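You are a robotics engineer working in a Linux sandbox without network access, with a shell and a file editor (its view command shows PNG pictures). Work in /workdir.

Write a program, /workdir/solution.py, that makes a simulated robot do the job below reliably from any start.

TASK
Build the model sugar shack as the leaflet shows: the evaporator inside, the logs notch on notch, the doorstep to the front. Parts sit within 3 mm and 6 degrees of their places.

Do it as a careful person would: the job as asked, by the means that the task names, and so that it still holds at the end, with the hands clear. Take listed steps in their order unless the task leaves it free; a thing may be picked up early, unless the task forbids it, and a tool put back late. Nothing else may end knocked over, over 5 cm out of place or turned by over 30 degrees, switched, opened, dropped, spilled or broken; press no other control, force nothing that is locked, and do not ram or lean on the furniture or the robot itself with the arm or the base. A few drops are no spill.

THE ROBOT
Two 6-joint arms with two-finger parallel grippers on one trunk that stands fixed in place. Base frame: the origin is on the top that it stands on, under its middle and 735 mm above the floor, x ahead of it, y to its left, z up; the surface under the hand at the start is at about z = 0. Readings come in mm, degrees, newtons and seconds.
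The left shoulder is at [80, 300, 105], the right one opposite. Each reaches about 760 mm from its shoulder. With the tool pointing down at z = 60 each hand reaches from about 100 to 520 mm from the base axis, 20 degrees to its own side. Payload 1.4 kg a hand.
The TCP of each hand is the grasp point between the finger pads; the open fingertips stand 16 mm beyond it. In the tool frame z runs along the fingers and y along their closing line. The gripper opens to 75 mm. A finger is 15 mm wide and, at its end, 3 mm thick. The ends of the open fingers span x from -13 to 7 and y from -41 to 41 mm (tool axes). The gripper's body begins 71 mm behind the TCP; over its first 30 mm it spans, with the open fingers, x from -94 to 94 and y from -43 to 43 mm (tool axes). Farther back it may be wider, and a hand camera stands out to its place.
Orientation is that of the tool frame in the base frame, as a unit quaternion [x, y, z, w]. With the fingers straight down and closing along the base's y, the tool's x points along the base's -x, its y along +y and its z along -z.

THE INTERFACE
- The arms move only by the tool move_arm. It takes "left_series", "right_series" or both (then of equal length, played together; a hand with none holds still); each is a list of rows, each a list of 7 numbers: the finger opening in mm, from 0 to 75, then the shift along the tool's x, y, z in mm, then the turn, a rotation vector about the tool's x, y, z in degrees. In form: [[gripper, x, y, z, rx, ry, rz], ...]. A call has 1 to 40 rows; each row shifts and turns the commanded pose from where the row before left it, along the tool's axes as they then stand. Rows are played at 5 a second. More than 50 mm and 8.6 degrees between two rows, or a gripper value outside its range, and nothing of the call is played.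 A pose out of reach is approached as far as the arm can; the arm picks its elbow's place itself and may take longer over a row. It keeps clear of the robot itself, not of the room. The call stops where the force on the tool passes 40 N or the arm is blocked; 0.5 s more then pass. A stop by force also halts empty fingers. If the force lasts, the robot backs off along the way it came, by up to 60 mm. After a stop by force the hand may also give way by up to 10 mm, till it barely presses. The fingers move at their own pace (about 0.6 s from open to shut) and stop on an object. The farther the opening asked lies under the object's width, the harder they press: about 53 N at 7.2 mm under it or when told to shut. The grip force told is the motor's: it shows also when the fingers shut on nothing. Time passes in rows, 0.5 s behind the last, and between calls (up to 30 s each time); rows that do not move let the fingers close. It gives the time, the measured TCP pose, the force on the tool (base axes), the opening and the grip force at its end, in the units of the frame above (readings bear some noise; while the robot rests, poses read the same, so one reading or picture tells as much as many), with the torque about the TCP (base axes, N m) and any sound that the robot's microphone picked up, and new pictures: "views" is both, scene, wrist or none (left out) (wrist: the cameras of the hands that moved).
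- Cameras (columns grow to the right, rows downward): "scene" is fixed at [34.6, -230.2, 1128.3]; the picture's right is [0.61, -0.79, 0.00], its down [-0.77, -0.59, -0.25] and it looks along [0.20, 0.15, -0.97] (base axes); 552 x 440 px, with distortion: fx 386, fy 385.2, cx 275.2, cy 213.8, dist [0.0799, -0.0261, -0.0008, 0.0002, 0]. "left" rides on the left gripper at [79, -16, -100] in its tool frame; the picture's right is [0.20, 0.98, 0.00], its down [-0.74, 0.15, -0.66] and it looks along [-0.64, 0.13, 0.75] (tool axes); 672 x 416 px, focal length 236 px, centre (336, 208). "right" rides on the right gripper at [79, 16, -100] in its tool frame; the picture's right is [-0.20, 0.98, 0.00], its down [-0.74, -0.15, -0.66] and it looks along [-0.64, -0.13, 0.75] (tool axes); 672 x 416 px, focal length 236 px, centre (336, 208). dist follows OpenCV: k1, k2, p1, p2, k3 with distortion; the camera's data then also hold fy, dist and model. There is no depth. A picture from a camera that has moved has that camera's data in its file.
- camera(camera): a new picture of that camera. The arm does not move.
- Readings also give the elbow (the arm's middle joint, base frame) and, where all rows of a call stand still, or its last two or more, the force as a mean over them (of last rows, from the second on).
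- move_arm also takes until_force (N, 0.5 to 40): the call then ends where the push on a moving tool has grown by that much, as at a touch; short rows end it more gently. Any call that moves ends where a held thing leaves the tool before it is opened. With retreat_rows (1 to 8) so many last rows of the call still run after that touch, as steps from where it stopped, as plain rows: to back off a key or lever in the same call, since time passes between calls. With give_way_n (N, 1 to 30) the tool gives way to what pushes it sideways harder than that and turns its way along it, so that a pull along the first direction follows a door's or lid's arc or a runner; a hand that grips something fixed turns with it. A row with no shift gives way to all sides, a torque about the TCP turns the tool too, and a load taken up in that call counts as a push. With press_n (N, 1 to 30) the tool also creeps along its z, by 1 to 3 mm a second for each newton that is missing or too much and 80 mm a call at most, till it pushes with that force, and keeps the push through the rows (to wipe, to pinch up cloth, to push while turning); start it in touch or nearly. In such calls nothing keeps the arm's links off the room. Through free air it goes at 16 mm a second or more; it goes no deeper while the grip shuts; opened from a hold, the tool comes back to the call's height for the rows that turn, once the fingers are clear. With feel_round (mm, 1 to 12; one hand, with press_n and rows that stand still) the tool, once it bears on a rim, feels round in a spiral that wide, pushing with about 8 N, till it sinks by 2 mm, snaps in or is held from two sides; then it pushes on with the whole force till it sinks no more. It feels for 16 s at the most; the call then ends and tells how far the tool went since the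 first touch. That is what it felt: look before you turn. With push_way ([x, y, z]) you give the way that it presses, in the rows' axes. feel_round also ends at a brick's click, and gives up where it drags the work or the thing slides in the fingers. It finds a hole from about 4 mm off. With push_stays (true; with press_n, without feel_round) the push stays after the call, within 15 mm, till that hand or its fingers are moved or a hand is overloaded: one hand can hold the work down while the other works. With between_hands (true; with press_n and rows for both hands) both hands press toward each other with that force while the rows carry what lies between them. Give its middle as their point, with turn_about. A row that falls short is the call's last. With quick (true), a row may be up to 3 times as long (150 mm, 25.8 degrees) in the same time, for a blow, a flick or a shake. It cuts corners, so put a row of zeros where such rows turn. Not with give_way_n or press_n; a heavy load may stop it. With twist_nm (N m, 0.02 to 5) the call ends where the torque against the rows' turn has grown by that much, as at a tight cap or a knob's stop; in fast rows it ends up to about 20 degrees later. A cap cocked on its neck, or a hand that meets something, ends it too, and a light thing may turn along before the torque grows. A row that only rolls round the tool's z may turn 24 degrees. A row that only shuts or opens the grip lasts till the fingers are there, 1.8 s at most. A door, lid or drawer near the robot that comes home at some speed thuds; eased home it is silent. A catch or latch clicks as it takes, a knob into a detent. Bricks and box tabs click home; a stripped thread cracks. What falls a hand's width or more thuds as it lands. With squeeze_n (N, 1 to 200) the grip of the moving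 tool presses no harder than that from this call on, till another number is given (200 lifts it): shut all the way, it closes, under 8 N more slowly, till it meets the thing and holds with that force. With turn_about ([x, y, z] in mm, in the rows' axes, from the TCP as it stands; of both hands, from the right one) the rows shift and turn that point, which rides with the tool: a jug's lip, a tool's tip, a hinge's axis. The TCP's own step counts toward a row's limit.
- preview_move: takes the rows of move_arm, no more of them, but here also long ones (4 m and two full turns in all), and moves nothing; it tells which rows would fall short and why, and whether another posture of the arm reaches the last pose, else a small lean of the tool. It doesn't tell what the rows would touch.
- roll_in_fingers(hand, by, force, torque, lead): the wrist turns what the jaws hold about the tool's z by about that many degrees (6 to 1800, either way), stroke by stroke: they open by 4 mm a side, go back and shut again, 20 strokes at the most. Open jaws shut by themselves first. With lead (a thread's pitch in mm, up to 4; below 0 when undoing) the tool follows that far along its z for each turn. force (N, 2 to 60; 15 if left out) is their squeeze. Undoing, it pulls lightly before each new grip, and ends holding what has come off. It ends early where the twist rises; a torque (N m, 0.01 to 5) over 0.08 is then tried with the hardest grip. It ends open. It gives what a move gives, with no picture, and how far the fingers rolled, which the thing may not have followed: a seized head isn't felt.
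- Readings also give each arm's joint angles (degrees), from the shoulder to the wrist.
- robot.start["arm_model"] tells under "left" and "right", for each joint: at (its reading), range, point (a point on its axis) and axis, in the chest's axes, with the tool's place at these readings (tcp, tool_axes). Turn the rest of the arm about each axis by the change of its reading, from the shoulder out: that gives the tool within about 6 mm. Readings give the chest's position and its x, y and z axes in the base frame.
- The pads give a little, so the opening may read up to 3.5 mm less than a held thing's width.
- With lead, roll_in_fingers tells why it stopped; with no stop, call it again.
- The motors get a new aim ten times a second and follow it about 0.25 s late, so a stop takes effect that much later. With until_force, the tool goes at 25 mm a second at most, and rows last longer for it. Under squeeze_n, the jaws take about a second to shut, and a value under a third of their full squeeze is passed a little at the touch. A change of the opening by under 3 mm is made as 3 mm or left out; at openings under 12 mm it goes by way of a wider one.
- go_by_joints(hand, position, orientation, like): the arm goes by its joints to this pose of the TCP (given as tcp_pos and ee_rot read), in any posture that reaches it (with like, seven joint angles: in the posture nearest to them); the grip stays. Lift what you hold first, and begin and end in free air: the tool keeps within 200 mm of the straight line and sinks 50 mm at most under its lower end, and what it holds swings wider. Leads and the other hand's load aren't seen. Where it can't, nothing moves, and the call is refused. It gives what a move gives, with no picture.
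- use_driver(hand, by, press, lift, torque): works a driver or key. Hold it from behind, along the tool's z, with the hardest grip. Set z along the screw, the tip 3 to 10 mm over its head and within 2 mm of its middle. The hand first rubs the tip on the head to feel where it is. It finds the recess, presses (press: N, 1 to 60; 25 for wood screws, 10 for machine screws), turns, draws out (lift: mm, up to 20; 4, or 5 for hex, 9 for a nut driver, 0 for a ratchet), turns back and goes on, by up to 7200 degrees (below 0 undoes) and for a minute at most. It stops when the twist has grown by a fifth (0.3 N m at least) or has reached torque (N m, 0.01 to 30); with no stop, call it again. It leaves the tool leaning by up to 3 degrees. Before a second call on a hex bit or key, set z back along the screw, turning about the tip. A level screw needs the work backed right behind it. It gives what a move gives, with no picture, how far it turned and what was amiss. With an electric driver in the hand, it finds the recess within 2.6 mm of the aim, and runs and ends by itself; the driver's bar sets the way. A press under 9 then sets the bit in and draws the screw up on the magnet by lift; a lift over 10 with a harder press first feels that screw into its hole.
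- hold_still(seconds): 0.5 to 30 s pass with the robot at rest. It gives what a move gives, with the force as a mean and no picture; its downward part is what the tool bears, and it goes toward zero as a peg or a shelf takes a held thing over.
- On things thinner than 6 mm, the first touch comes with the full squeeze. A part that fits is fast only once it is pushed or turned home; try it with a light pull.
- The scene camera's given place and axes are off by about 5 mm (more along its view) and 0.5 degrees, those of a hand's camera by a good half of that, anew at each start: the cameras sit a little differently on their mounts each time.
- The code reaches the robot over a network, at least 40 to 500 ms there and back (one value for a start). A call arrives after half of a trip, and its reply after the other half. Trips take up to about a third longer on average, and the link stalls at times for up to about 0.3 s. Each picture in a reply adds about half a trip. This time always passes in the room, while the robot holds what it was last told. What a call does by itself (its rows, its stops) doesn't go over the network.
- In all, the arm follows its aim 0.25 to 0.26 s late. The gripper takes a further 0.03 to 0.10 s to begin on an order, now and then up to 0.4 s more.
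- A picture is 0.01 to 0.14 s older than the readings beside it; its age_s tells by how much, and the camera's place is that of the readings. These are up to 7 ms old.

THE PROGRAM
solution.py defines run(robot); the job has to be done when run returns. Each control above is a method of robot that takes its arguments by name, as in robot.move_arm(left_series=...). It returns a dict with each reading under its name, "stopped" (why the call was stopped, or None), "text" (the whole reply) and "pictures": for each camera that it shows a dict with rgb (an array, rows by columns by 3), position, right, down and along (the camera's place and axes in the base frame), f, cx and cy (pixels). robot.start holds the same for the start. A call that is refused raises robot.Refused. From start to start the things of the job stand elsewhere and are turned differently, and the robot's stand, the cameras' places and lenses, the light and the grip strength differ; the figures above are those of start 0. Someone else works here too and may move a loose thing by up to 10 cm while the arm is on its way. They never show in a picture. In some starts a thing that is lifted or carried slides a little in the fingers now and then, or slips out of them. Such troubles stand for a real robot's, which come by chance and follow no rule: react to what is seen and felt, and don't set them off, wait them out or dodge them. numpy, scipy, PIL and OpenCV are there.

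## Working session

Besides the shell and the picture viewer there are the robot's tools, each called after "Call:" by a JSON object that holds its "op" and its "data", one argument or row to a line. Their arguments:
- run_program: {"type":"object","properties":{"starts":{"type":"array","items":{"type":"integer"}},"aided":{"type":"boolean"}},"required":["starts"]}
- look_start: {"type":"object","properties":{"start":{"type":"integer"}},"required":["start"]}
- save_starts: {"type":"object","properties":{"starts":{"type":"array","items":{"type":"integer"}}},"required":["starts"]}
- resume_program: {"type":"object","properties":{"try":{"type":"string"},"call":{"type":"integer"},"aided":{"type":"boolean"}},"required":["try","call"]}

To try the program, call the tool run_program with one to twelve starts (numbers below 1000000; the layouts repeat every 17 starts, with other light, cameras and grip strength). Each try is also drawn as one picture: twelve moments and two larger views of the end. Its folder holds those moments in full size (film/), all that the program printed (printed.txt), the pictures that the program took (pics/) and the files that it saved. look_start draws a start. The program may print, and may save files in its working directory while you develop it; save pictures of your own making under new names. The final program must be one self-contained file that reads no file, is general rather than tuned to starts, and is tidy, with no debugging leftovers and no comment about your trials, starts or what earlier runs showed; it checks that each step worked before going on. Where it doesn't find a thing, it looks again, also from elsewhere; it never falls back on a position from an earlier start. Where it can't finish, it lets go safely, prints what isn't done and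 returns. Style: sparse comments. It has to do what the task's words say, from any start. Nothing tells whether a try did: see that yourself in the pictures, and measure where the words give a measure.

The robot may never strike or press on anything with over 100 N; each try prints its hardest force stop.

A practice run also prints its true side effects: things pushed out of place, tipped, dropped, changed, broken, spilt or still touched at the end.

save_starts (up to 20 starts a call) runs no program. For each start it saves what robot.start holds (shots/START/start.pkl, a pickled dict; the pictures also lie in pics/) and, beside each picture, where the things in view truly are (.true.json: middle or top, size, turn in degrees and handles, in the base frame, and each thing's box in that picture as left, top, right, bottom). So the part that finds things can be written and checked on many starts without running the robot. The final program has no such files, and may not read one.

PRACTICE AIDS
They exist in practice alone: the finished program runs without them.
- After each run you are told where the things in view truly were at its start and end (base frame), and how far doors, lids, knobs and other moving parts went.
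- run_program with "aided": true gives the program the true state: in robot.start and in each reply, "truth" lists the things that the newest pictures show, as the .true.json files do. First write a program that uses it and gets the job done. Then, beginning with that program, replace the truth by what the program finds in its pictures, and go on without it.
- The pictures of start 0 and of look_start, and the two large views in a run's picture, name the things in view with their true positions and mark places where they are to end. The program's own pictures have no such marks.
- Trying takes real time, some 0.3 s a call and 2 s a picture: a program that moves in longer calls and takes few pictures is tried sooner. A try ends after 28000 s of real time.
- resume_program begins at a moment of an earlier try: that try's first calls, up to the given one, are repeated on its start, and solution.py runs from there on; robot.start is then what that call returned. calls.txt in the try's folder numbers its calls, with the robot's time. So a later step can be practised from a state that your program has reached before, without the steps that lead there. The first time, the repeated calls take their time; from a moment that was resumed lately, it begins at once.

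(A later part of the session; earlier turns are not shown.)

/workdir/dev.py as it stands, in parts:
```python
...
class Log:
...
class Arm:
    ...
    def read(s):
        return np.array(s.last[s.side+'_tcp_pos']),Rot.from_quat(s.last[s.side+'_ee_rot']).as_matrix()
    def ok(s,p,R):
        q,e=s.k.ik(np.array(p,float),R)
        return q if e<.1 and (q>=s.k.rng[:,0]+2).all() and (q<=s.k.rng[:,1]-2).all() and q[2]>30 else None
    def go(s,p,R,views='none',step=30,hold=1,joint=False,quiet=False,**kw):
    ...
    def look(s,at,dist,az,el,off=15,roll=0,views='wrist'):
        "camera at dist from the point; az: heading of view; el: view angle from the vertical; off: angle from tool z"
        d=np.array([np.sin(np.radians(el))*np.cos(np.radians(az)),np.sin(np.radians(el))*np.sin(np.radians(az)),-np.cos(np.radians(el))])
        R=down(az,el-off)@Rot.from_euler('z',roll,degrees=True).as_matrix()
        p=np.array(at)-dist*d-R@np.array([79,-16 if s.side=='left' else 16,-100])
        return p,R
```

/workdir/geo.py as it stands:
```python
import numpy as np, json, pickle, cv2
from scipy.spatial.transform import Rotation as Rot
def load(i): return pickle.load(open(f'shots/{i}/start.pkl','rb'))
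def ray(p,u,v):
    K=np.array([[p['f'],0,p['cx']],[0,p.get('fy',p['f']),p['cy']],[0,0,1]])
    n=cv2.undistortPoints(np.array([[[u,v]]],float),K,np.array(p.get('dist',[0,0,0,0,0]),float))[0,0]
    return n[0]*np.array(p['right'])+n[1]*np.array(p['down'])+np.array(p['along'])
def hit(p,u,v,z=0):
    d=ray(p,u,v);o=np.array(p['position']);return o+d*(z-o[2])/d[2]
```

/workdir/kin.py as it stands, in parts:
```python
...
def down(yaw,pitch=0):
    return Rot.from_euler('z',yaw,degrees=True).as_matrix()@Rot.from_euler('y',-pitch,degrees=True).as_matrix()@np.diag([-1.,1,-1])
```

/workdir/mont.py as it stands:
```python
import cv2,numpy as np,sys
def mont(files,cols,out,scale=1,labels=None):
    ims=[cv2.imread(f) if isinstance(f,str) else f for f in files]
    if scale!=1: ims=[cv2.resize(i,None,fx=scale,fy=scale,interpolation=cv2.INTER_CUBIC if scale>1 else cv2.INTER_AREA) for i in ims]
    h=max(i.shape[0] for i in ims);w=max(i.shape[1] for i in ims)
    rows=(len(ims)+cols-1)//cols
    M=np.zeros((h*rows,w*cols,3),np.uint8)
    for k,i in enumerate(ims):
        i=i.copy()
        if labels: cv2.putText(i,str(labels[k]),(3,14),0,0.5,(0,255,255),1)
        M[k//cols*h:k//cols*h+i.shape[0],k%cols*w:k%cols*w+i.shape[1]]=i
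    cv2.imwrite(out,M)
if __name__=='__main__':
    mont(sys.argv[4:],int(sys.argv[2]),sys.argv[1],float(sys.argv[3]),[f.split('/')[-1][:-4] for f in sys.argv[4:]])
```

```bash
cd /workdir; head -n 75 runs/004_start10/printed.txt | cut -c1-1500; python3 -c "
from mont import *
import glob
d='runs/004_start10/pics/'
f=sorted(glob.glob(d+'*_left.png'))[1:7]+sorted(glob.glob(d+'*_right.png'))[1:4]
mont([cv2.imread(x) for x in f],3,'view/b.png',1,[x[-13:] for x in f])
"
```

```text
left hand would fall short: row 1, 2 (row 1: joint 4 at its end (1 is at the shoulder); short by 12.0 mm and 0.0 degrees; no clear posture reaches the last pose from here)
r 1.7 [ 396. -296.  210.] err [ 0.2  0.1 -1.8] [0.2 0.9 0. ] F [4.7, 0.1, 4.0] None dq [-0.2  0.8 -0.7  0.7 -0.3 -0.1]
r 3.5 [ 330. -400.  230.] err [ 5.5 -0.8 -1.1] [-0.2 -0.3 -0.1] F [2.9, 0.7, 1.8] None dq [ 0.4  0.7 -0.3 -0.8  0.2  0.3]
l 5.7 [330. 120. 130.] err [0.5 0.2 0.5] [-0.3  0.1 -0.3] F [-3.5, 3.4, -1.3] None dq [-0.1 -0.  -0.1  0.  -0.3 -0.3]
l 6.5 [330.5 120.  130. ] err [0.  0.2 0.2] [-0.3  0.2 -0.3] F [-1.7, 1.6, -1.5] None dq [-0.1 -0.   0.1 -0.  -0.3 -0.3]
l 7.2 [331. 120. 130.] err [-0.3  0.5  0.2] [-0.3  0.2 -0.3] F [-3.2, 2.4, -1.5] None dq [-0.2 -0.1  0.1 -0.1 -0.3 -0.4]
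l 8.0 [331.5 120.  130. ] err [-0.9  0.3  0.2] [-0.3  0.2 -0.3] F [-1.8, 3.2, -0.6] None dq [-0.1 -0.2  0.2 -0.1 -0.3 -0.3]
l 8.8 [332. 120. 130.] err [-0.9  0.   1. ] [-0.3  0.1 -0.3] F [-3.6, 2.8, -2.2] None dq [-0.1 -0.2  0.2  0.  -0.3 -0.3]
l 9.6 [332.5 120.  130. ] err [-0.5  0.6  1.6] [-0.4 -0.  -0.1] F [-6.3, 3.6, -4.2] None dq [-0.1 -0.3  0.   0.1 -0.3 -0.2]
l 10.4 [333. 120. 130.] err [-0.9 -0.1  1.4] [-0.4 -0.  -0.1] F [-4.2, 2.2, -2.2] None dq [ 0.  -0.3  0.2 -0.  -0.3 -0.2]
l 11.2 [333.5 120.  130. ] err [-1.  -0.1  1.2] [-0.4 -0.  -0.1] F [-4.0, 2.5, -2.5] None dq [-0.  -0.3  0.2 -0.1 -0.3 -0.1]
l 11.9 [334. 120. 130.] err [-1.4 -0.1  1.2] [-0.4 -0.  -0.1] F [-3.4, 2.2, -2.0] None dq [ 0.  -0.4  0.3 -0.1 -0.3 -0.1]
l 12.7 [333.5 120.  130. ] err [-1.  -0.3  1.3] [-0.4 -0.  -0.1] F [-2.2, 1.7, -1.0] None dq [-0.  -0.4  0.2 -0.1 -0.3 -0.1]
l 13.5 [333. 120. 130.] err [-0.5 -0.3  1.3] [-0.4 -0.  -0.1] F [-2.2, 1.6, -1.0] None dq [-0.1 -0.2  0.1 -0.  -0.3 -0.2]
l 14.3 [332.5 120.  130. ] err [ 0.  -0.3  1.3] [-0.4 -0.  -0.1] F [-2.3, 1.0, -2.0] None dq [-0.1 -0.1 -0.1  0.  -0.3 -0.2]
l 15.1 [332. 120. 130.] err [ 0.3 -0.8  1.2] [-0.4 -0.1 -0.2] F [-0.6, 0.2, 0.1] None dq [-0.1 -0.  -0.2  0.  -0.3 -0.3]
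l 15.9 [331.5 120.  130. ] err [ 0.7 -0.8  1.3] [-0.4 -0.  -0.2] F [0.4, 1.1, 0.4] None dq [-0.  -0.  -0.4  0.1 -0.3 -0.3]
l 16.7 [331. 120. 130.] err [ 1.2 -0.7  1.3] [-0.4 -0.1 -0.2] F [1.9, -0.6, 0.9] None dq [-0.2  0.1 -0.5  0.1 -0.3 -0.4]
l 17.4 [330.5 120.  130. ] err [ 1.3 -0.8  1. ] [-0.4 -0.  -0.2] F [3.4, -0.6, 1.3] None dq [-0.1  0.2 -0.5  0.2 -0.3 -0.3]
l 18.2 [330. 120. 130.] err [ 1.4 -0.4  0.4] [-0.2  0.2 -0.1] F [3.4, -1.4, 1.9] None dq [-0.1  0.3 -0.5  0.2 -0.3 -0.3]
l 19.0 [330.  120.5 130. ] err [ 1.4 -0.6  0.5] [-0.2  0.2 -0.1] F [3.1, -1.9, 1.6] None dq [-0.1  0.4 -0.6  0.2 -0.3 -0.4]
l 19.8 [330. 121. 130.] err [ 0.9 -1.   0.1] [-0.2  0.2 -0.1] F [3.8, -0.8, 1.8] None dq [-0.   0.4 -0.6  0.3 -0.3 -0.3]
l 20.6 [330.  121.5 130. ] err [ 0.9 -1.5  0. ] [-0.2  0.2 -0.1] F [3.2, -0.5, 1.6] None dq [ 0.1  0.5 -0.7  0.3 -0.3 -0.1]
l 21.4 [330. 122. 130.] err [ 0.8 -1.1 -0.5] [-0.2  0.3 -0.3] F [2.5, -2.0, 1.1] None dq [ 0.   0.5 -0.6  0.3 -0.3 -0.2]
l 22.2 [330.  122.5 130. ] err [ 0.7 -1.6 -0.5] [-0.2  0.3 -0.3] F [2.8, -2.0, 1.3] None dq [ 0.1  0.6 -0.7  0.3 -0.3 -0.1]
l 22.9 [330. 123. 130.] err [ 0.8 -1.8 -0.5] [-0.2  0.3 -0.1] F [2.5, -1.8, 1.7] None dq [ 0.1  0.7 -0.8  0.4 -0.3 -0. ]
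l 23.7 [330.  123.5 130. ] err [ 0.8 -2.3 -0.5] [-0.2  0.3 -0.1] F [2.5, -2.0, 0.9] None dq [ 0.1  0.7 -0.9  0.4 -0.3  0. ]
l 24.5 [330. 124. 130.] err [ 0.1 -2.1 -1.2] [ 0.   0.6 -0.1] F [3.6, -2.7, 2.5] None dq [ 0.2  0.8 -0.7  0.4 -0.3  0.1]
l 25.3 [330.  123.5 130. ] err [ 0.1 -1.5 -1.2] [ 0.   0.6 -0.1] F [3.3, -3.0, 1.6] None dq [ 0.1  0.7 -0.6  0.4 -0.3  0. ]
l 26.1 [330. 123. 130.] err [ 0.1 -1.  -1.2] [ 0.   0.6 -0.1] F [3.8, -1.8, 1.8] None dq [ 0.1  0.6 -0.5  0.4 -0.3 -0. ]
l 26.9 [330.  122.5 130. ] err [-0.2 -0.9 -1.2] [ 0.   0.6 -0.1] F [2.9, -0.8, 0.5] None dq [ 0.1  0.6 -0.4  0.3 -0.3 -0.1]
l 27.7 [330. 122. 130.] err [-0.2 -0.4 -1.2] [ 0.   0.6 -0.1] F [1.9, -2.1, 1.4] None dq [ 0.   0.4 -0.3  0.3 -0.3 -0.2]
l 28.5 [330.  121.5 130. ] err [-0.4 -0.5 -1.1] [ 0.   0.6 -0.2] F [3.3, -2.1, 1.5] None dq [-0.   0.4 -0.3  0.3 -0.3 -0.2]
l 29.2 [330. 121. 130.] err [-0.4  0.1 -1.1] [ 0.   0.6 -0.2] F [-0.4, 0.6, -0.7] None dq [-0.1  0.4 -0.2  0.3 -0.3 -0.3]
l 30.0 [330.  120.5 130. ] err [-0.4  0.4 -1.2] [ 0.   0.6 -0.2] F [-0.9, 0.2, -0.6] None dq [-0.2  0.4 -0.1  0.2 -0.3 -0.4]
l 30.8 [330. 120. 130.] err [-0.4  1.  -1.1] [ 0.   0.6 -0.2] F [-1.3, 1.5, -1.4] None dq [-0.2  0.3  0.   0.2 -0.3 -0.4]
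l 31.6 [330.  120.  130.5] err [-0.4  0.9 -1.5] [ 0.   0.6 -0.2] F [-2.1, 0.8, -1.2] None dq [-0.2  0.3  0.1  0.1 -0.3 -0.4]
l 32.4 [330. 120. 131.] err [-0.6  0.7 -2. ] [ 0.   0.6 -0.2] F [0.3, 1.3, -0.9] None dq [-0.1  0.3  0.3 -0.  -0.3 -0.3]
l 33.2 [330.  120.  131.5] err [-0.8  0.7 -2.3] [ 0.1  0.6 -0.3] F [-2.0, 1.6, -2.8] None dq [-0.1  0.3  0.4 -0.  -0.3 -0.3]
l 34.0 [330. 120. 132.] err [-0.7  0.6 -2.8] [ 0.1  0.6 -0.3] F [-1.7, 2.2, -2.1] None dq [-0.1  0.2  0.4 -0.2 -0.3 -0.3]
l 34.7 [330.  120.  132.5] err [-0.7  0.6 -3.2] [ 0.1  0.6 -0.3] F [-1.5, 0.9, -2.3] None dq [-0.1  0.2  0.6 -0.3 -0.3 -0.3]
l 35.5 [330. 120. 133.] err [-0.6  0.6 -2.8] [ 0.1  0.6 -0.3] F [-2.3, 1.4, -1.9] None dq [-0.1  0.2  0.5 -0.2 -0.3 -0.3]
l 36.3 [330.  120.  133.5] err [-0.6  0.6 -3.2] [ 0.   0.5 -0.3] F [-1.6, 1.7, -1.8] None dq [-0.1  0.2  0.6 -0.3 -0.3 -0.3]
l 37.1 [330. 120. 134.] err [-0.3  0.5 -2.5] [ 0.   0.5 -0.3] F [-2.0, 2.0, -2.6] None dq [-0.1  0.2  0.3 -0.2 -0.3 -0.3]
l 37.9 [330.  120.  133.5] err [-0.3  0.5 -1.9] [ 0.   0.5 -0.3] F [-1.5, 2.7, -2.6] None dq [-0.1  0.2  0.2 -0.1 -0.3 -0.3]
l 38.7 [330. 120. 133.] err [-0.2  0.4 -1.4] [-0.   0.4 -0.3] F [-1.8, 2.4, -2.1] None dq [-0.1  0.2  0.1 -0.  -0.3 -0.3]
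l 39.5 [330.  120.  132.5] err [-0.1  0.4 -1. ] [-0.   0.4 -0.3] F [0.3, -0.4, -0.4] None dq [-0.1  0.2 -0.   0.1 -0.3 -0.3]
l 40.2 [330. 120. 132.] err [-0.1  0.4 -0.5] [-0.   0.4 -0.3] F [1.2, 0.3, 0.3] None dq [-0.1  0.2 -0.2  0.2 -0.3 -0.3]
l 41.0 [330.  120.  131.5] err [-0.1  0.3  0. ] [-0.   0.4 -0.3] F [1.3, -1.4, 0.6] None dq [-0.1  0.2 -0.2  0.3 -0.3 -0.3]
l 41.8 [330. 120. 131.] err [-0.1  0.3  0.5] [-0.   0.4 -0.3] F [1.0, -0.7, 1.8] None dq [-0.1  0.2 -0.3  0.4 -0.3 -0.3]
l 42.6 [330.  120.  130.5] err [0.2 0.1 0.8] [-0.1  0.3 -0.3] F [2.4, -1.0, 1.7] None dq [-0.1  0.2 -0.5  0.4 -0.3 -0.3]
l 43.4 [330. 120. 130.] err [0.3 0.1 1.2] [-0.1  0.3 -0.3] F [2.6, -2.7, 2.8] None dq [-0.   0.2 -0.6  0.5 -0.3 -0.3]
l 45.0 [320.4  75.4  95.5] err [ 2.9  0.9 -1.8] [0.7 0.3 0.7] F [4.6, -2.4, 1.8] None dq [-0.3  0.9 -0.7  0.4  0.4  0.5]
[{'name': 'model base', 'centre': [312.0, 46.0, 15.0], 'size': [224.0, 148.0, 31.0], 'yaw': -162.0, 'tilt': 0, 'foot_top_z': [0.0, 31.0]}, {'name': 'short log', 'centre': [263.0, 354.0, 9.0], 'size': [110.0, 18.0, 18.0], 'yaw': 8.0, 'tilt': 0, 'foot_top_z': [0.0, 18.0]}, {'name': 'short log', 'centre': [435.0, 374.0, 9.0], 'size': [110.0, 18.0, 18.0], 'yaw': -4.0, 'tilt': 0, 'foot_top_z': [0.0, 18.0]}, {'name': 'long log', 'centre': [192.0, 242.0, 9.0], 'size': [150.0, 18.0, 18.0], 'yaw': -99.0, 'tilt': 0, 'foot_top_z': [0.0, 18.0]}, {'name': 'long log', 'centre': [312.0, 245.0, 9.0], 'size': [150.0, 18.0, 18.0], 'yaw': -86.0, 'tilt': 0, 'foot_top_z': [0.0, 18.0]}, {'name': 'short log', 'centre': [272.0, 411.0, 9.0], 'size': [110.0, 18.0, 18.0], 'yaw': 18.0, 'tilt': 0, 'foot_top_z': [0.0, 18.0]}, {'name': 'long log', 'centre': [367.0, 256.0, 9.0], 'size': [150.0, 18.0, 18.0], 'yaw': -88.0, 'tilt': 0, 'foot_top_z': [0.0, 18.0]}, {'name':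 'long log', 'centre': [407.0, 261.0, 9.0], 'size': [150.0, 18.0, 18.0], 'yaw': -87.0, 'tilt': 0, 'foot_top_z': [0.0, 18.0]}, {'name': 'short log', 'centre': [274.0, 492.0, 9.0], 'size': [110.0, 18.0, 18.0], 'yaw': -5.0, 'tilt': 0, 'foot_top_z': [0.0, 18.0]}, {'name': 'short log', 'centre': [475.0, 470.0, 9.0], 'size': [110.0, 18.0, 18.0], 'yaw': 3.0, 'tilt': 0, 'foot_top_z': [0.0, 18.0]}, {'name': 'long log', 'centre': [463.0, 248.0, 9.0], 'size': [150.0, 18.0, 18.0], 'yaw': -90.0, 'tilt': 0, 'foot_top_z': [0.0, 18.0]}, {'name': 'long log', 'c
l 47.6 [285.   69.3 106.4] err [ 3.4 -1.6 -0.1] [-0.4 -0.  -0.2] F [4.0, -2.4, 2.1] None dq [-0.4  0.5 -0.3 -0.6 -0.4 -0.5]
l 49.3 [317.9  69.9 128.7] err [-2.  -0.3  1. ] [ 0.1 -0.5 -0. ] F [-5.4, 2.3, -3.0] None dq [ 0.4 -0.6  0.5 -0.2  0.4  0.3]
l 51.7 [277.8  62.2 168.9] err [ 0.4 -0.4 -1. ] [-0.1  0.5  0.4] F [2.0, -3.1, 2.5] None dq [-0.1  0.4 -0.2  0.2 -0.4  0.3]
l 53.2 [290.2  55.5 126.3] err [ 0.  -0.4 -0.2] [ 0.2  0.4 -0.5] F [3.4, -3.8, 2.7] None dq [-0.1  0.5 -0.6  0.5 -0.3 -0.5]
l 55.2 [283.5  50.  107.1] err [ 1.6 -0.5 -1.1] [ 0.1  0.4 -0.1] F [1.7, -1.4, 0.3] None dq [-0.3  0.6 -0.5  0.1 -0.2 -0.4]
l 58.7 [307.5  30.5 103.3] err [0.5 3.7 2.3] [-0.4 -0.4  0.7] F [-2.7, 4.6, -0.6] None dq [-0.4 -1.   0.9 -0.4  0.2  0.3]
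l 60.9 [325.4 137.1 137.7] err [ 2.3 -0.9 -2.4] [ 0.8 -0.   0.2] F [1.6, -1.5, 0.9] None dq [ 0.4  0.7 -0.3 -0.2  0.8  0.5]
l 63.0 [304.8  83.3 149.3] err [-0.1  2.6 -0.1] [-0.5 -0.2 -0.2] F [-3.5, 4.4, -2.4] None dq [-0.4 -0.8  0.9 -0.6 -0.4 -0.6]
l 66.6 [300.9  73.8 170. ] err [ 2.5 -1.8 -2.2] [ 0.3 -0.1 -0.5] F [6.1, -3.9, 2.9] None dq [ 0.3  0.9 -0.7 -0.   0.4 -0.3]
l 68.5 [278.7  77.  106.3] err [ 0.8 -0.1  0.4] [-0.2  0.9  0.5] F [3.4, -2.0, 1.6] None dq [-0.5  0.6 -0.7  0.7 -0.7  0.2]
l 71.9 [298.9 101.4 142. ] err [-1.1 -0.3 -0.7] [ 0.  -0.2  0.2] F [-3.1, 1.7, -2.3] None dq [ 0.3 -0.4  0.6 -0.5  0.4  0.5]
l 74.0 [318.7  47.9 102.1] err [-0.3  1.6  2.4] [-0.1 -0.1 -0.2] F [-3.6, 5.9, -1.8] None dq [-0.1 -0.3  0.   0.3 -0.  -0.4]
l 76.6 [260.2  80.6 126.7] err [ 1.2 -0.8  0.3] [ 0.4  0.4 -0.3] F [3.0, -2.3, 0.9] None dq [-0.1  0.9 -1.   0.7 -0.1 -0.3]
l 79.5 [300.2  81.2 114.6] err [-1.3  0.8 -1.3] [ 0.  -0.3  0.4] F [-2.4, 2.5, -1.6] None dq [ 0.2 -0.5  0.8 -0.5  0.3  0.4]
l 81.9 [242.7  20.5 143. ] err [-0.1  2.5  0.9] [-0.5  0.2 -0. ] F [-0.5, 5.8, -2.3] None dq [-0.2 -1.   0.9 -0.6 -0.3 -0.3]
l 85.6 [282.8  72.5  91.8] err [-0.5 -1.2 -1.1] [ 1.   0.2 -0.5] F [1.5, -3.8, 2.5] None dq [ 0.5  0.9 -0.8  0.8  0.5 -0.2]
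l 87.4 [303.   80.8 160.1] err [-1.1 -0.4  1. ] [ 0.5 -0.5 -0.1] F [-5.9, 1.7, -3.1] None dq [ 0.4 -0.1 -0.1  0.1  0.6  0.3]
l 92.1 [289.2  37.8 133.8] err [ 1.3 -1.6 -0.3] [0.3 0.6 0.4] F [1.8, -3.0, 2.2] None dq [-0.2  1.  -1.3  0.9 -0.3  0.4]
l 100.3 [290.9  68.4 115.4] err [ 0.6 -2.  -0.3] [ 0.5  0.1 -0.5] F [2.1, -2.4, 1.8] None dq [ 0.4  0.8 -0.9  0.4  0.4 -0.2]
l 102.0 [310.7  63.5 124.2] err [-1.6 -0.   1.6] [ 0.2 -0.5  0.4] F [-4.8, 2.6, -3.6] None dq [ 0.4 -0.6  0.4 -0.   0.5  0.7]
l 104.0 [277.7  39.9 104.1] err [ 1.4 -1.3 -0. ] [-0.1  0.5  0.4] F [3.1, -4.1, 1.0] None dq [-0.3  0.7 -1.   0.5 -0.4  0.1]
```

View /workdir/view/b.png

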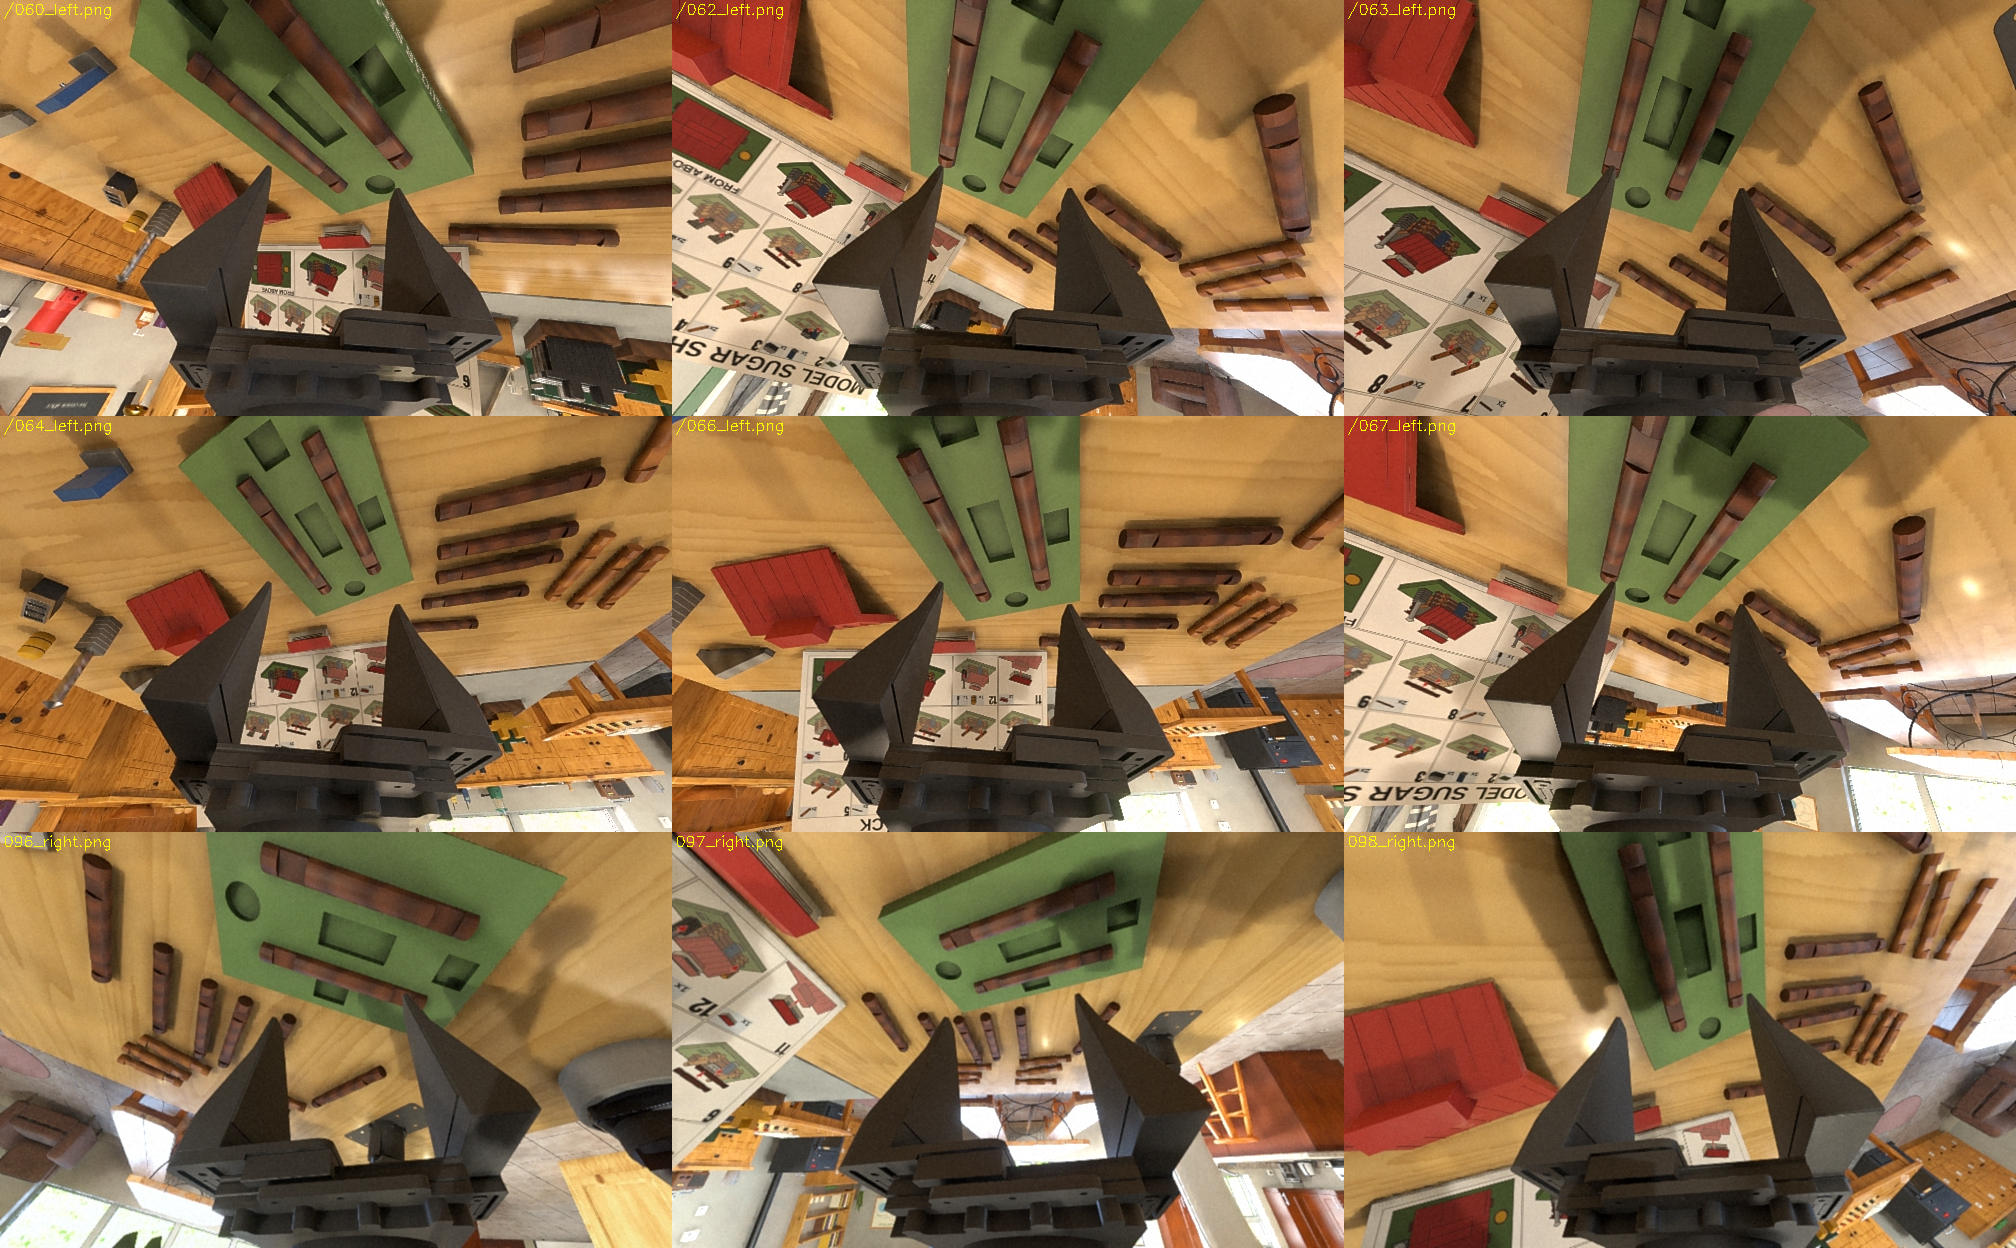

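```bash
cd /workdir; ls -l --time-style=full-iso runs/004_start10 | head; python3 -c "
from mont import *
mont([cv2.imread('runs/003_start10/pics/036_scene.png')],1,'view/a.png',2.5)
from geo import *
p=load(10)['pictures']['scene']
for n,u,v in [('door',815,965),('barrel',1340,1045),('cupola',955,590)]: print(n,hit(p,u/3,v/3,10))
print(hit(p,(417-69)*1.1,(907-600)*1.1,10),hit(p,(424-69)*1.1,(888-600)*1.1,10))
"
```

```text
total 1988
-rw-r--r-- 1 agent agent    1916 1970-01-01 00:00:00.000000000 +0000 calls.txt
drwxr-xr-x 2 agent agent    4096 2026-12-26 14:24:26.405079548 +0000 film
-rw-r--r-- 1 agent agent 1540925 1970-01-01 00:00:00.000000000 +0000 film.png
-rw-r--r-- 1 agent agent  452864 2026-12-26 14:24:15.289977884 +0000 log.pkl
drwxr-xr-x 2 agent agent    4096 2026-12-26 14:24:11.628420315 +0000 pics
-rw-r--r-- 1 agent agent   16881 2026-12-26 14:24:15.289977884 +0000 printed.txt
-rw-r--r-- 1 agent agent    1268 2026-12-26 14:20:55.089158290 +0000 solution.py
door [ 219.98144829 -118.29478018   10.        ]
barrel [ 418.86714222 -439.07211      10.        ]
cupola [518.34001413 -13.04775178  10.        ]
[ 348.97746977 -323.53953161   10.        ] [ 396.22927673 -310.40858129   10.        ]
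```

View /workdir/view/a.png

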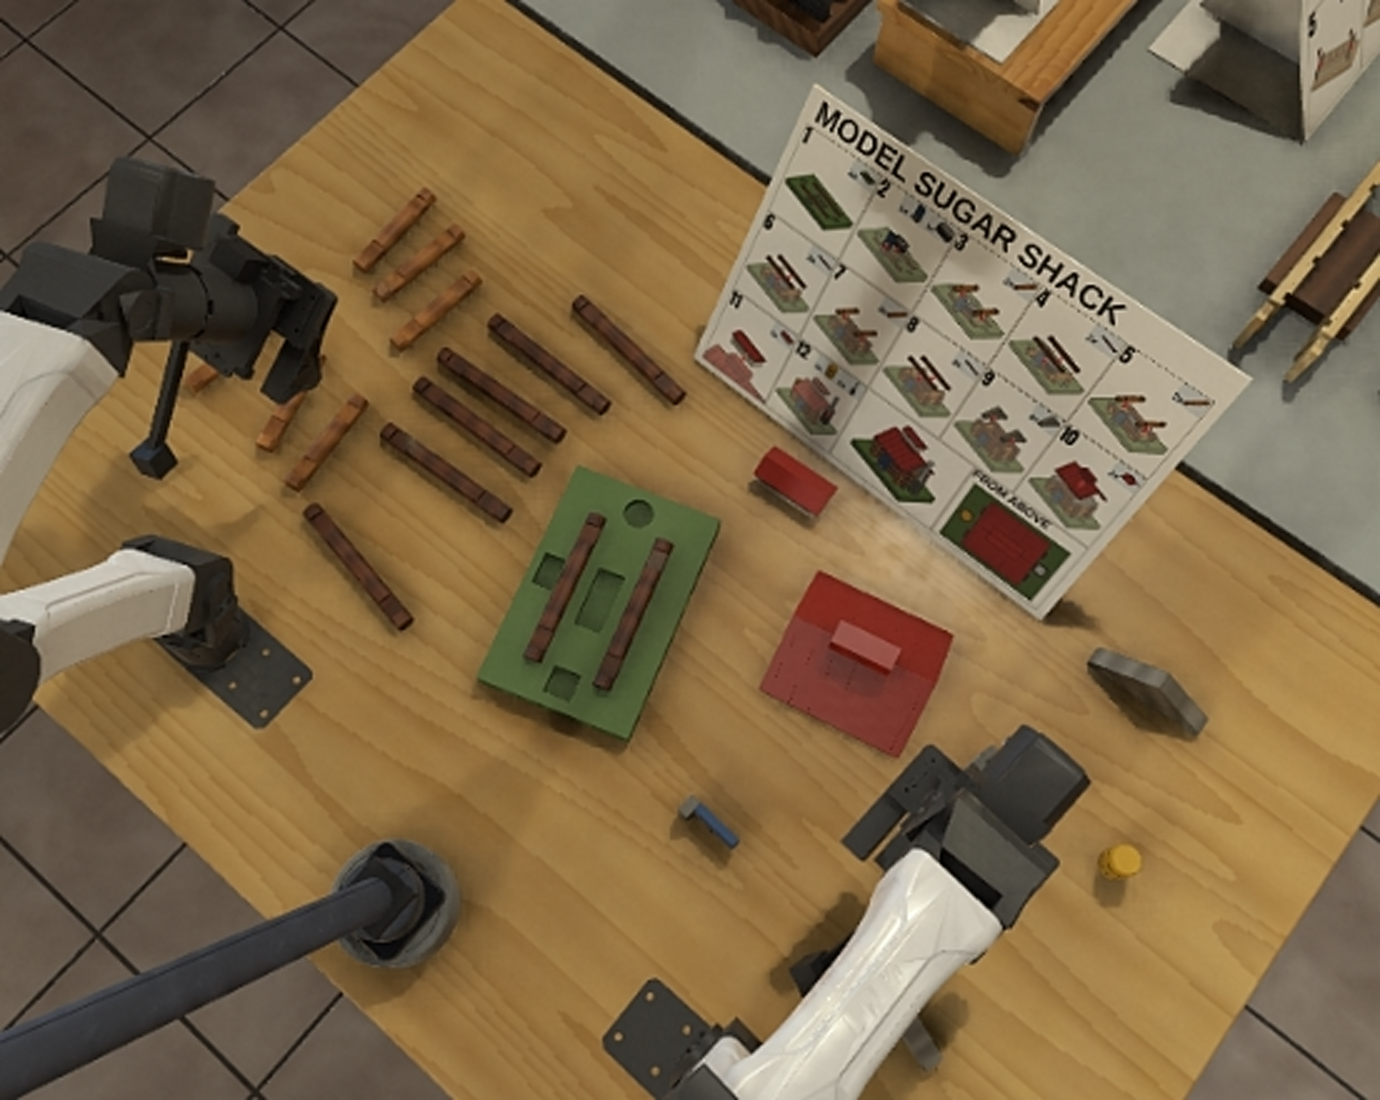

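```bash
cd /workdir; python3 -c "
from geo import *
p=load(5)['pictures']['scene']
for n,u,v,z in [('door',1372,722,5),('evap',1375,755,15),('barrel',1438,738,10),('chim',1472,793,5),('cupola',1487,735,15),('gable',1555,722,15)]: print(n,hit(p,u-1104,v-440,z).round())
p=load(10)['pictures']['scene']
print(hit(p,420/2.5,950/2.5,0),hit(p,340/2.5,905/2.5,40),hit(p,460/2.5,905/2.5,40))
for uv in [(258,728),(312,680),(243,612)]: print(hit(p,uv[0]/2.5,uv[1]/2.5,0).round())
"
cat >> dev.py <<'E'

def hand_pts(side,g=75):
    P=[]
    for sg in (-1,1):
        for z in np.linspace(16,-71,9):
            t=(16-z)/87
            for x in (-8-15*t,7+15*t):
                for y in (g/2,g/2+3+30*t): P.append([x,sg*y,z])
    for x in (-30,0,30):
        for y in np.linspace(-70,70,7):
            for z in (-71,-100): P.append([x,y,z])
    for z in (-130,-160,-190,-220):
        for a in range(8): P.append([40*np.cos(a*np.pi/4),40*np.sin(a*np.pi/4),z])
    c=np.array([79,-16 if side=='left' else 16,-100])
    for d in np.array(np.meshgrid([-1,1],[-1,1],[-1,1])).reshape(3,-1).T: P.append(c+15*d)
    return np.array(P,float)
def clear(A,p,R,obs):
    W=hand_pts(A.side,A.g)@R.T+p
    m=W[:,2].min()
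    for x,y,r,h in obs:
        d=np.maximum(np.hypot(W[:,0]-x,W[:,1]-y)-r,W[:,2]-h); m=min(m,d.min())
    return m
def high(A,p,R,z=235):
    az=np.degrees(np.arctan2(p[1]-A.k.pt[0][1],p[0]-60));r=np.clip(np.hypot(p[1]-A.k.pt[0][1],p[0]-60),280,520)
    return np.array([60+r*np.cos(np.radians(az)),A.k.pt[0][1]+r*np.sin(np.radians(az)),z]),down(az,45)
def path_clear(A,a,b,obs):
    rv=Rot.from_matrix(a[1].T@b[1]).as_rotvec()
    W=[(a[0]+(b[0]-a[0])*t,a[1]@Rot.from_rotvec(rv*t).as_matrix()) for t in np.linspace(0,1,12)]
    if any(A.ok(*w) is None for w in W): return -1
    return min(clear(A,*w,obs) for w in W)
E
cat > solution.py <<'E'
import sys
sys.path.insert(0,'/workdir')
from dev import *
def run(robot):
    robot=Log(robot)
    L=Arm(robot,'left');R=Arm(robot,'right')
    obs=[(t['centre'][0],t['centre'][1],max(t['size'][:2])*.6,t['size'][2]) for t in robot.start['truth']]
    T={'door':(255,-170,25,60),'evap':(222,-250,30,40),'barrel':(385,-250,18,40),'chim':(385,-420,20,150),'cupola':(488,-297,42,32)}
    T=eval(open('/workdir/T5.txt').read())
    obs+=list(T.values())+[(60,-300,90,160),(60,300,90,160),(0,0,70,400)]+[(640,y,50,260) for y in range(-200,330,40)]
    R.go([396,-296,200],down(0,25));R.go(*high(R,[400,-300],None))
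    L.go([396,296,200],down(0,25));L.go(*high(L,[400,300],None))
    def tour(A,at,dist,els,maxn=4):
        for el,off in els:
            opts=[]
            for az in range(-180,180,15):
                for roll in (0,):
                    w=A.look(at,dist,az,el,off,roll)
                    if A.ok(*w) is None or clear(A,*w,obs)<18: continue
                    h=high(A,w[0],None)
                    m=(w[0]+[0,0,60],w[1])
                    if path_clear(A,m,w,obs)<18 or path_clear(A,h,m,obs)<18: continue
                    opts.append((az,h,m,w))
            print(at,el,[o[0] for o in opts])
            if not opts: continue
            for i in sorted(set(np.linspace(0,len(opts)-1,maxn).round().astype(int))):
                az,h,m,w=opts[i]
                if path_clear(A,(A.p,A.R),m,obs)<18: A.go(*h,quiet=True,step=45,hold=0)
                A.go(*m,quiet=True,step=45,hold=0);A.go(*w,'wrist',quiet=True);A.go(*m,quiet=True,hold=0)
            A.go(*h,quiet=True,step=45,hold=0)
    for n,(x,y,r,h) in T.items():
        print(n)
        tour(R,[x,y,h*.45],150 if n=='chim' else 115,[(40,15),(70,15)],3 if n in('door','evap') else 2)
    tour(R,[654,-373,15],120,[(50,15),(75,15)],2)
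    R.go(*high(R,[200,-600],None))
    tour(L,[357,249,9],100,[(45,10),(75,15)],2)
    tour(L,[275,445,9],100,[(45,10),(75,15)],2)
    tour(L,[395,40,30],170,[(45,20),(72,20)],2)
    tour(L,[165,-37,20],130,[(45,15),(70,15)],2)
E
```

```text
door [ 283. -158.    5.]
evap [ 236. -253.   15.]
barrel [ 384. -279.   10.]
chim [ 363. -432.    5.]
cupola [ 481. -330.   15.]
gable [ 639. -376.   15.]
[-11.8097876  -27.18539173   0.        ] [-24.38646403  41.05254348  40.        ] [ 38.26674896 -34.86453418  40.        ]
[ 31. 217.   0.]
[ 92. 212.   0.]
[ 97. 307.   0.]
```

```bash
cd /workdir; echo "{'door':(288,-158,28,65),'evap':(241,-252,34,42),'barrel':(391,-278,22,42),'chim':(370,-430,26,160),'cupola':(490,-328,46,32)}" > T5.txt
```

```text
(no output)
```

Call:
{"op": "run_program", "data": {
  "starts": [5],
  "aided": true
}}

```text
start 5: the program ran to its end; ended at 11 s after 5 calls; force stops 0; side effects: none; picture: runs/005_start5/film.png
truly, at the start (base frame, mm): model base middle [165.0, -37.0, 15.0], turned -88.0 degrees; short log middle [261.0, 343.0, 9.0], turned 4.0 degrees; short log middle [468.0, 361.0, 9.0], turned -6.0 degrees; long log middle [212.0, 228.0, 9.0], turned -82.0 degrees; long log middle [277.0, 174.0, 9.0], turned -78.0 degrees; short log middle [313.0, 384.0, 9.0], turned 3.0 degrees; short log middle [455.0, 414.0, 9.0], turned -10.0 degrees; long log middle [357.0, 249.0, 9.0], turned -80.0 degrees; long log middle [412.0, 248.0, 9.0], turned -90.0 degrees; short log middle [275.0, 445.0, 9.0], turned -23.0 degrees; short log middle [461.0, 466.0, 9.0], turned 1.0 degrees; long log middle [469.0, 244.0, 9.0], turned -88.0 degrees; long log middle [516.0, 237.0, 9.0], turned -91.0 degrees; gable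 middle [654.0, -373.0, 24.0], turned -122.0 degrees; gable middle [132.0, -308.0, 24.0], turned 177.0 degrees; red roof middle [395.0, 40.0, 33.0], turned -79.0 degrees
truly, at the end (base frame, mm): model base middle [165.0, -37.0, 15.0], turned -88.0 degrees; short log middle [261.0, 343.0, 9.0], turned 4.0 degrees; short log middle [468.0, 361.0, 9.0], turned -6.0 degrees; long log middle [212.0, 228.0, 9.0], turned -82.0 degrees; short log middle [313.0, 384.0, 9.0], turned 3.0 degrees; short log middle [455.0, 414.0, 9.0], turned -10.0 degrees; long log middle [357.0, 249.0, 9.0], turned -80.0 degrees; long log middle [412.0, 248.0, 9.0], turned -90.0 degrees; short log middle [275.0, 445.0, 9.0], turned -23.0 degrees; short log middle [461.0, 466.0, 9.0], turned 1.0 degrees; long log middle [469.0, 244.0, 9.0], turned -88.0 degrees; long log middle [516.0, 237.0, 9.0], turned -91.0 degrees; gable middle [654.0, -373.0, 24.0], turned -122.0 degrees; gable middle [132.0, -308.0, 24.0], turned 177.0 degrees; red roof middle [395.0, 40.0, 33.0], turned -79.0 degrees; white cupola middle [498.0, -322.0, 15.0], turned 125.0 degrees
r 1.6 [ 396. -296.  200.] err [-0.3  0.3 -2. ] [0.1 1.2 0.2] F [3.2, -1.4, 3.4] None dq [ 0.1  0.9 -0.7  1.  -0.1 -0.2]
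r 3.1 [ 400. -300.  235.] err [-0.1  1.8 -0.7] [-0.   0.6  0.1] F [3.8, 0.9, 2.7] None dq [ 0.4  0.4 -0.5  0.7  0.2  0.2]
l 4.8 [396. 296. 200.] err [ 0.6  0.1 -1.2] [ 0.   0.8 -0.1] F [4.1, 1.2, 3.2] None dq [-0.1  0.8 -0.7  0.7 -0.1 -0.1]
l 6.3 [400. 300. 235.] err [ 0.3 -1.3 -0.5] [-0.3  0.6  0.1] F [3.5, -1.4, 2.6] None dq [ 0.2  0.6 -0.6  0.6 -0.   0.4]
door
[288, -158, 29.25] 40 []
[288, -158, 29.25] 70 []
evap
[241, -252, 18.900000000000002] 40 []
[241, -252, 18.900000000000002] 70 []
barrel
[391, -278, 18.900000000000002] 40 []
[391, -278, 18.900000000000002] 70 []
chim
[370, -430, 72.0] 40 []
[370, -430, 72.0] 70 []
cupola
[490, -328, 14.4] 40 []
[490, -328, 14.4] 70 []
[654, -373, 15] 50 []
[654, -373, 15] 75 []
r 10.7 [ 200. -600.  235.] err [ 0.2  5.8 -3.4] [0.7 0.4 0.8] F [-0.8, 2.1, -2.8] None dq [ 0.4 -0.7  0.9  0.5 -0.3 -0.4]
[357, 249, 9] 45 []
[357, 249, 9] 75 []
[275, 445, 9] 45 []
[275, 445, 9] 75 []
[395, 40, 30] 45 []
[395, 40, 30] 72 []
[165, -37, 20] 45 []
[165, -37, 20] 70 []
```

```bash
cd /workdir; cat > mock.py <<'E'
import pickle,json,os,sys,importlib
class Mock:
    Refused=Exception
    def __init__(s,i):
        s.start=pickle.load(open(f'/workdir/shots/{i}/start.pkl','rb'))
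        s.start['truth']=json.load(open(f'/workdir/shots/{i}/pics/000_scene.true.json'))['things'];s.n=0;s.rows=0
    def move_arm(s,**kw):
        s.n+=kw.get('views','none')!='none'; s.rows+=len(kw.get('left_series') or kw.get('right_series'));return s.start
os.makedirs('/tmp/mock',exist_ok=True);os.chdir('/tmp/mock');sys.path.insert(0,'/workdir')
import solution
m=Mock(int(sys.argv[1]));solution.run(m);print('pics',m.n,'secs',m.rows/5)
E
python3 - <<'E'
import re
s=open('/workdir/solution.py').read()
s=s.replace("(60,-300,90,160),(60,300,90,160)","(60,-300,50,130),(60,300,50,130)").replace("<18","<12")
s=s.replace("150 if n=='chim' else 115,[(40,15),(70,15)]","170 if n=='chim' else 125,[(35,5),(68,8)]")
s=s.replace("120,[(50,15),(75,15)]","130,[(45,8),(72,8)]").replace("100,[(45,10),(75,15)]","105,[(40,6),(70,8)]").replace("130,[(45,15),(70,15)]","150,[(40,15),(65,15)]")
s=s.replace("m=(w[0]+[0,0,60],w[1])","m=(w[0]+[0,0,max(20,170-w[0][2])],w[1])")
open('/workdir/solution.py','w').write(s)
E
sed -i 's/r=np.clip(np.hypot(p\[1\]-A.k.pt\[0\]\[1\],p\[0\]-60),280,520)/r=np.clip(np.hypot(p[1]-A.k.pt[0][1],p[0]-60),280,480)/' dev.py; time python3 mock.py 5 | grep -v dq
```

```text
door
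[288, -158, 29.25] 35 [-45, -30, -15, 0, 15, 30, 45, 60, 75, 90, 105, 120]
[288, -158, 29.25] 68 [-30, -15, 0, 15, 30, 45, 60, 75, 90]
evap
[241, -252, 18.900000000000002] 35 [-60, -45, -30, -15, 0, 15, 30, 60, 75]
[241, -252, 18.900000000000002] 68 []
barrel
[391, -278, 18.900000000000002] 35 [-75, -60, -45, -30, -15, 0, 15, 30, 45, 60, 75]
[391, -278, 18.900000000000002] 68 [15]
chim
[370, -430, 72.0] 35 []
[370, -430, 72.0] 68 []
cupola
[490, -328, 14.4] 35 [-75, -60, -45, -30, -15, 0, 15, 30, 45]
[490, -328, 14.4] 68 [-75, -60]
[654, -373, 15] 45 []
[654, -373, 15] 72 [-45, 15, 30]
[357, 249, 9] 40 [-90, -75, -60, -45, -30, -15, 0, 15, 30, 45, 60, 75]
[357, 249, 9] 70 []
[275, 445, 9] 40 [-45, -30, -15, 0, 15, 30, 45, 60, 75, 90, 105, 120]
[275, 445, 9] 70 [-30, -15, 0, 15]
[395, 40, 30] 45 []
[395, 40, 30] 72 []
[165, -37, 20] 40 [-90, -75, -60]
[165, -37, 20] 65 [-135, -120, -105, -90, -75]
pics 28 secs 137.8
real	0m5.876s
user	0m6.035s
sys	0m0.036s
```

```bash
cd /workdir; python3 - <<'E'
s=open('/workdir/solution.py').read()
s=s.replace("170 if n=='chim' else 125,[(35,5),(68,8)]","190 if n=='chim' else 125,[(65,12),(85,15)] if n=='chim' else [(35,5),(62,6)]")
s=s.replace("170,[(45,20),(72,20)]","190,[(40,8),(65,8)]").replace("105,[(40,6),(70,8)]","105,[(40,6),(62,6)]")
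s=s.replace("    R.go(*high(R,[200,-600],None))\n","""    R.go(*high(R,[400,-200],None))
    R.go([330,-90,210],down(65,60))
    for g,yaw in ((75,-45),(75,0),(20,0),(0,0),(0,-45),(20,-90),(75,-90)):
        L.g=g;L.go([330,50,150],down(yaw,0),hold=3)
        R.go(R.p,R.R,'wrist',quiet=True)
        robot.camera(camera='left')
    L.go(*high(L,[400,300],None))
    R.go(*high(R,[400,-200],None))
    R.go(*high(R,[200,-600],None))
""")
open('/workdir/solution.py','w').write(s)
s=open('/workdir/mock.py').read()
s=s.replace("    def move_arm","    def camera(s,**k): return s.start\n    def move_arm")
open('/workdir/mock.py','w').write(s)
E
python3 mock.py 5 | grep -v dq
```

```text
door
[288, -158, 29.25] 35 [-45, -30, -15, 0, 15, 30, 45, 60, 75, 90, 105, 120]
[288, -158, 29.25] 62 [-30, -15, 0, 15, 30, 45, 60, 75, 90, 105]
evap
[241, -252, 18.900000000000002] 35 [-60, -45, -30, -15, 0, 15, 30, 60, 75]
[241, -252, 18.900000000000002] 62 [-45, -30, 75]
barrel
[391, -278, 18.900000000000002] 35 [-75, -60, -45, -30, -15, 0, 15, 30, 45, 60, 75]
[391, -278, 18.900000000000002] 62 [-30, -15, 0, 15, 45]
chim
[370, -430, 72.0] 65 []
[370, -430, 72.0] 85 [-75, -60, -45, -30, -15, 0, 15, 30]
cupola
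[490, -328, 14.4] 35 [-75, -60, -45, -30, -15, 0, 15, 30, 45]
[490, -328, 14.4] 62 [-75, -60, 0]
[654, -373, 15] 45 []
[654, -373, 15] 72 [-45, 15, 30]
unreachable left [330.  50. 150.] (array([43.04072952, 34.3484656 , 53.92260448, 91.73214255, 90.00344741,
       -1.9629471 ]), np.float64(0.036468669040459645))
unreachable left [330.  50. 150.] (array([38.5370224 , 31.09594179, 59.07174664, 89.83748688, 90.00294286,
       38.53355574]), np.float64(0.010142061937074232))
unreachable left [330.  50. 150.] (array([38.5370224 , 31.09594179, 59.07174664, 89.83748688, 90.00294286,
       38.53355574]), np.float64(0.010142061937074232))
unreachable left [330.  50. 150.] (array([38.5370224 , 31.09594179, 59.07174664, 89.83748688, 90.00294286,
       38.53355574]), np.float64(0.010142061937074232))
unreachable left [330.  50. 150.] (array([43.04072952, 34.3484656 , 53.92260448, 91.73214255, 90.00344741,
       -1.9629471 ]), np.float64(0.036468669040459645))
unreachable left [330.  50. 150.] (array([ 47.43970292,  30.43373088,  60.10015902,  89.46994259,
        90.0037222 , -42.56419106]), np.float64(0.019390661970192014))
unreachable left [330.  50. 150.] (array([ 47.43970292,  30.43373088,  60.10015902,  89.46994259,
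        90.0037222 , -42.56419106]), np.float64(0.019390661970192014))
[357, 249, 9] 40 [-90, -75, -60, -45, -30, -15, 0, 15, 30, 45, 60, 75]
[357, 249, 9] 62 [-90, -75, -60, -45, -30, -15, 0, 15, 30, 45, 60]
[275, 445, 9] 40 [-45, -30, -15, 0, 15, 30, 45, 60, 75, 90, 105, 120]
[275, 445, 9] 62 [-30, -15, 0, 15, 30, 45, 60, 75, 90, 105]
[395, 40, 30] 40 [-90, -75, -60, -45, -30, -15, 0, 15, 30]
[395, 40, 30] 65 [-105, -90, -75, -60, -45, -30, -15, 0, 15, 30]
[165, -37, 20] 40 [-90, -75, -60]
[165, -37, 20] 65 [-135, -120, -105, -90, -75]
pics 47 secs 209.8
```

```bash
cd /workdir; python3 - <<'E'
s=open('/workdir/solution.py').read()
s=s.replace("R.go([330,-90,210],down(65,60))","R.go([322,-50,230],down(68,60));R.go([322,-50,155],down(68,68))").replace("[330,50,150]","[330,60,125]")
s=s.replace("    L.go(*high(L,[400,300],None))\n    R.go(*high(R,[400,-200],None))","    R.go([322,-50,230],down(68,60));R.go(*high(R,[400,-200],None))\n    L.go(*high(L,[400,300],None))")
open('/workdir/solution.py','w').write(s)
E
python3 mock.py 5 | grep -v dq | grep -i unre
```

```text
(no output)
```

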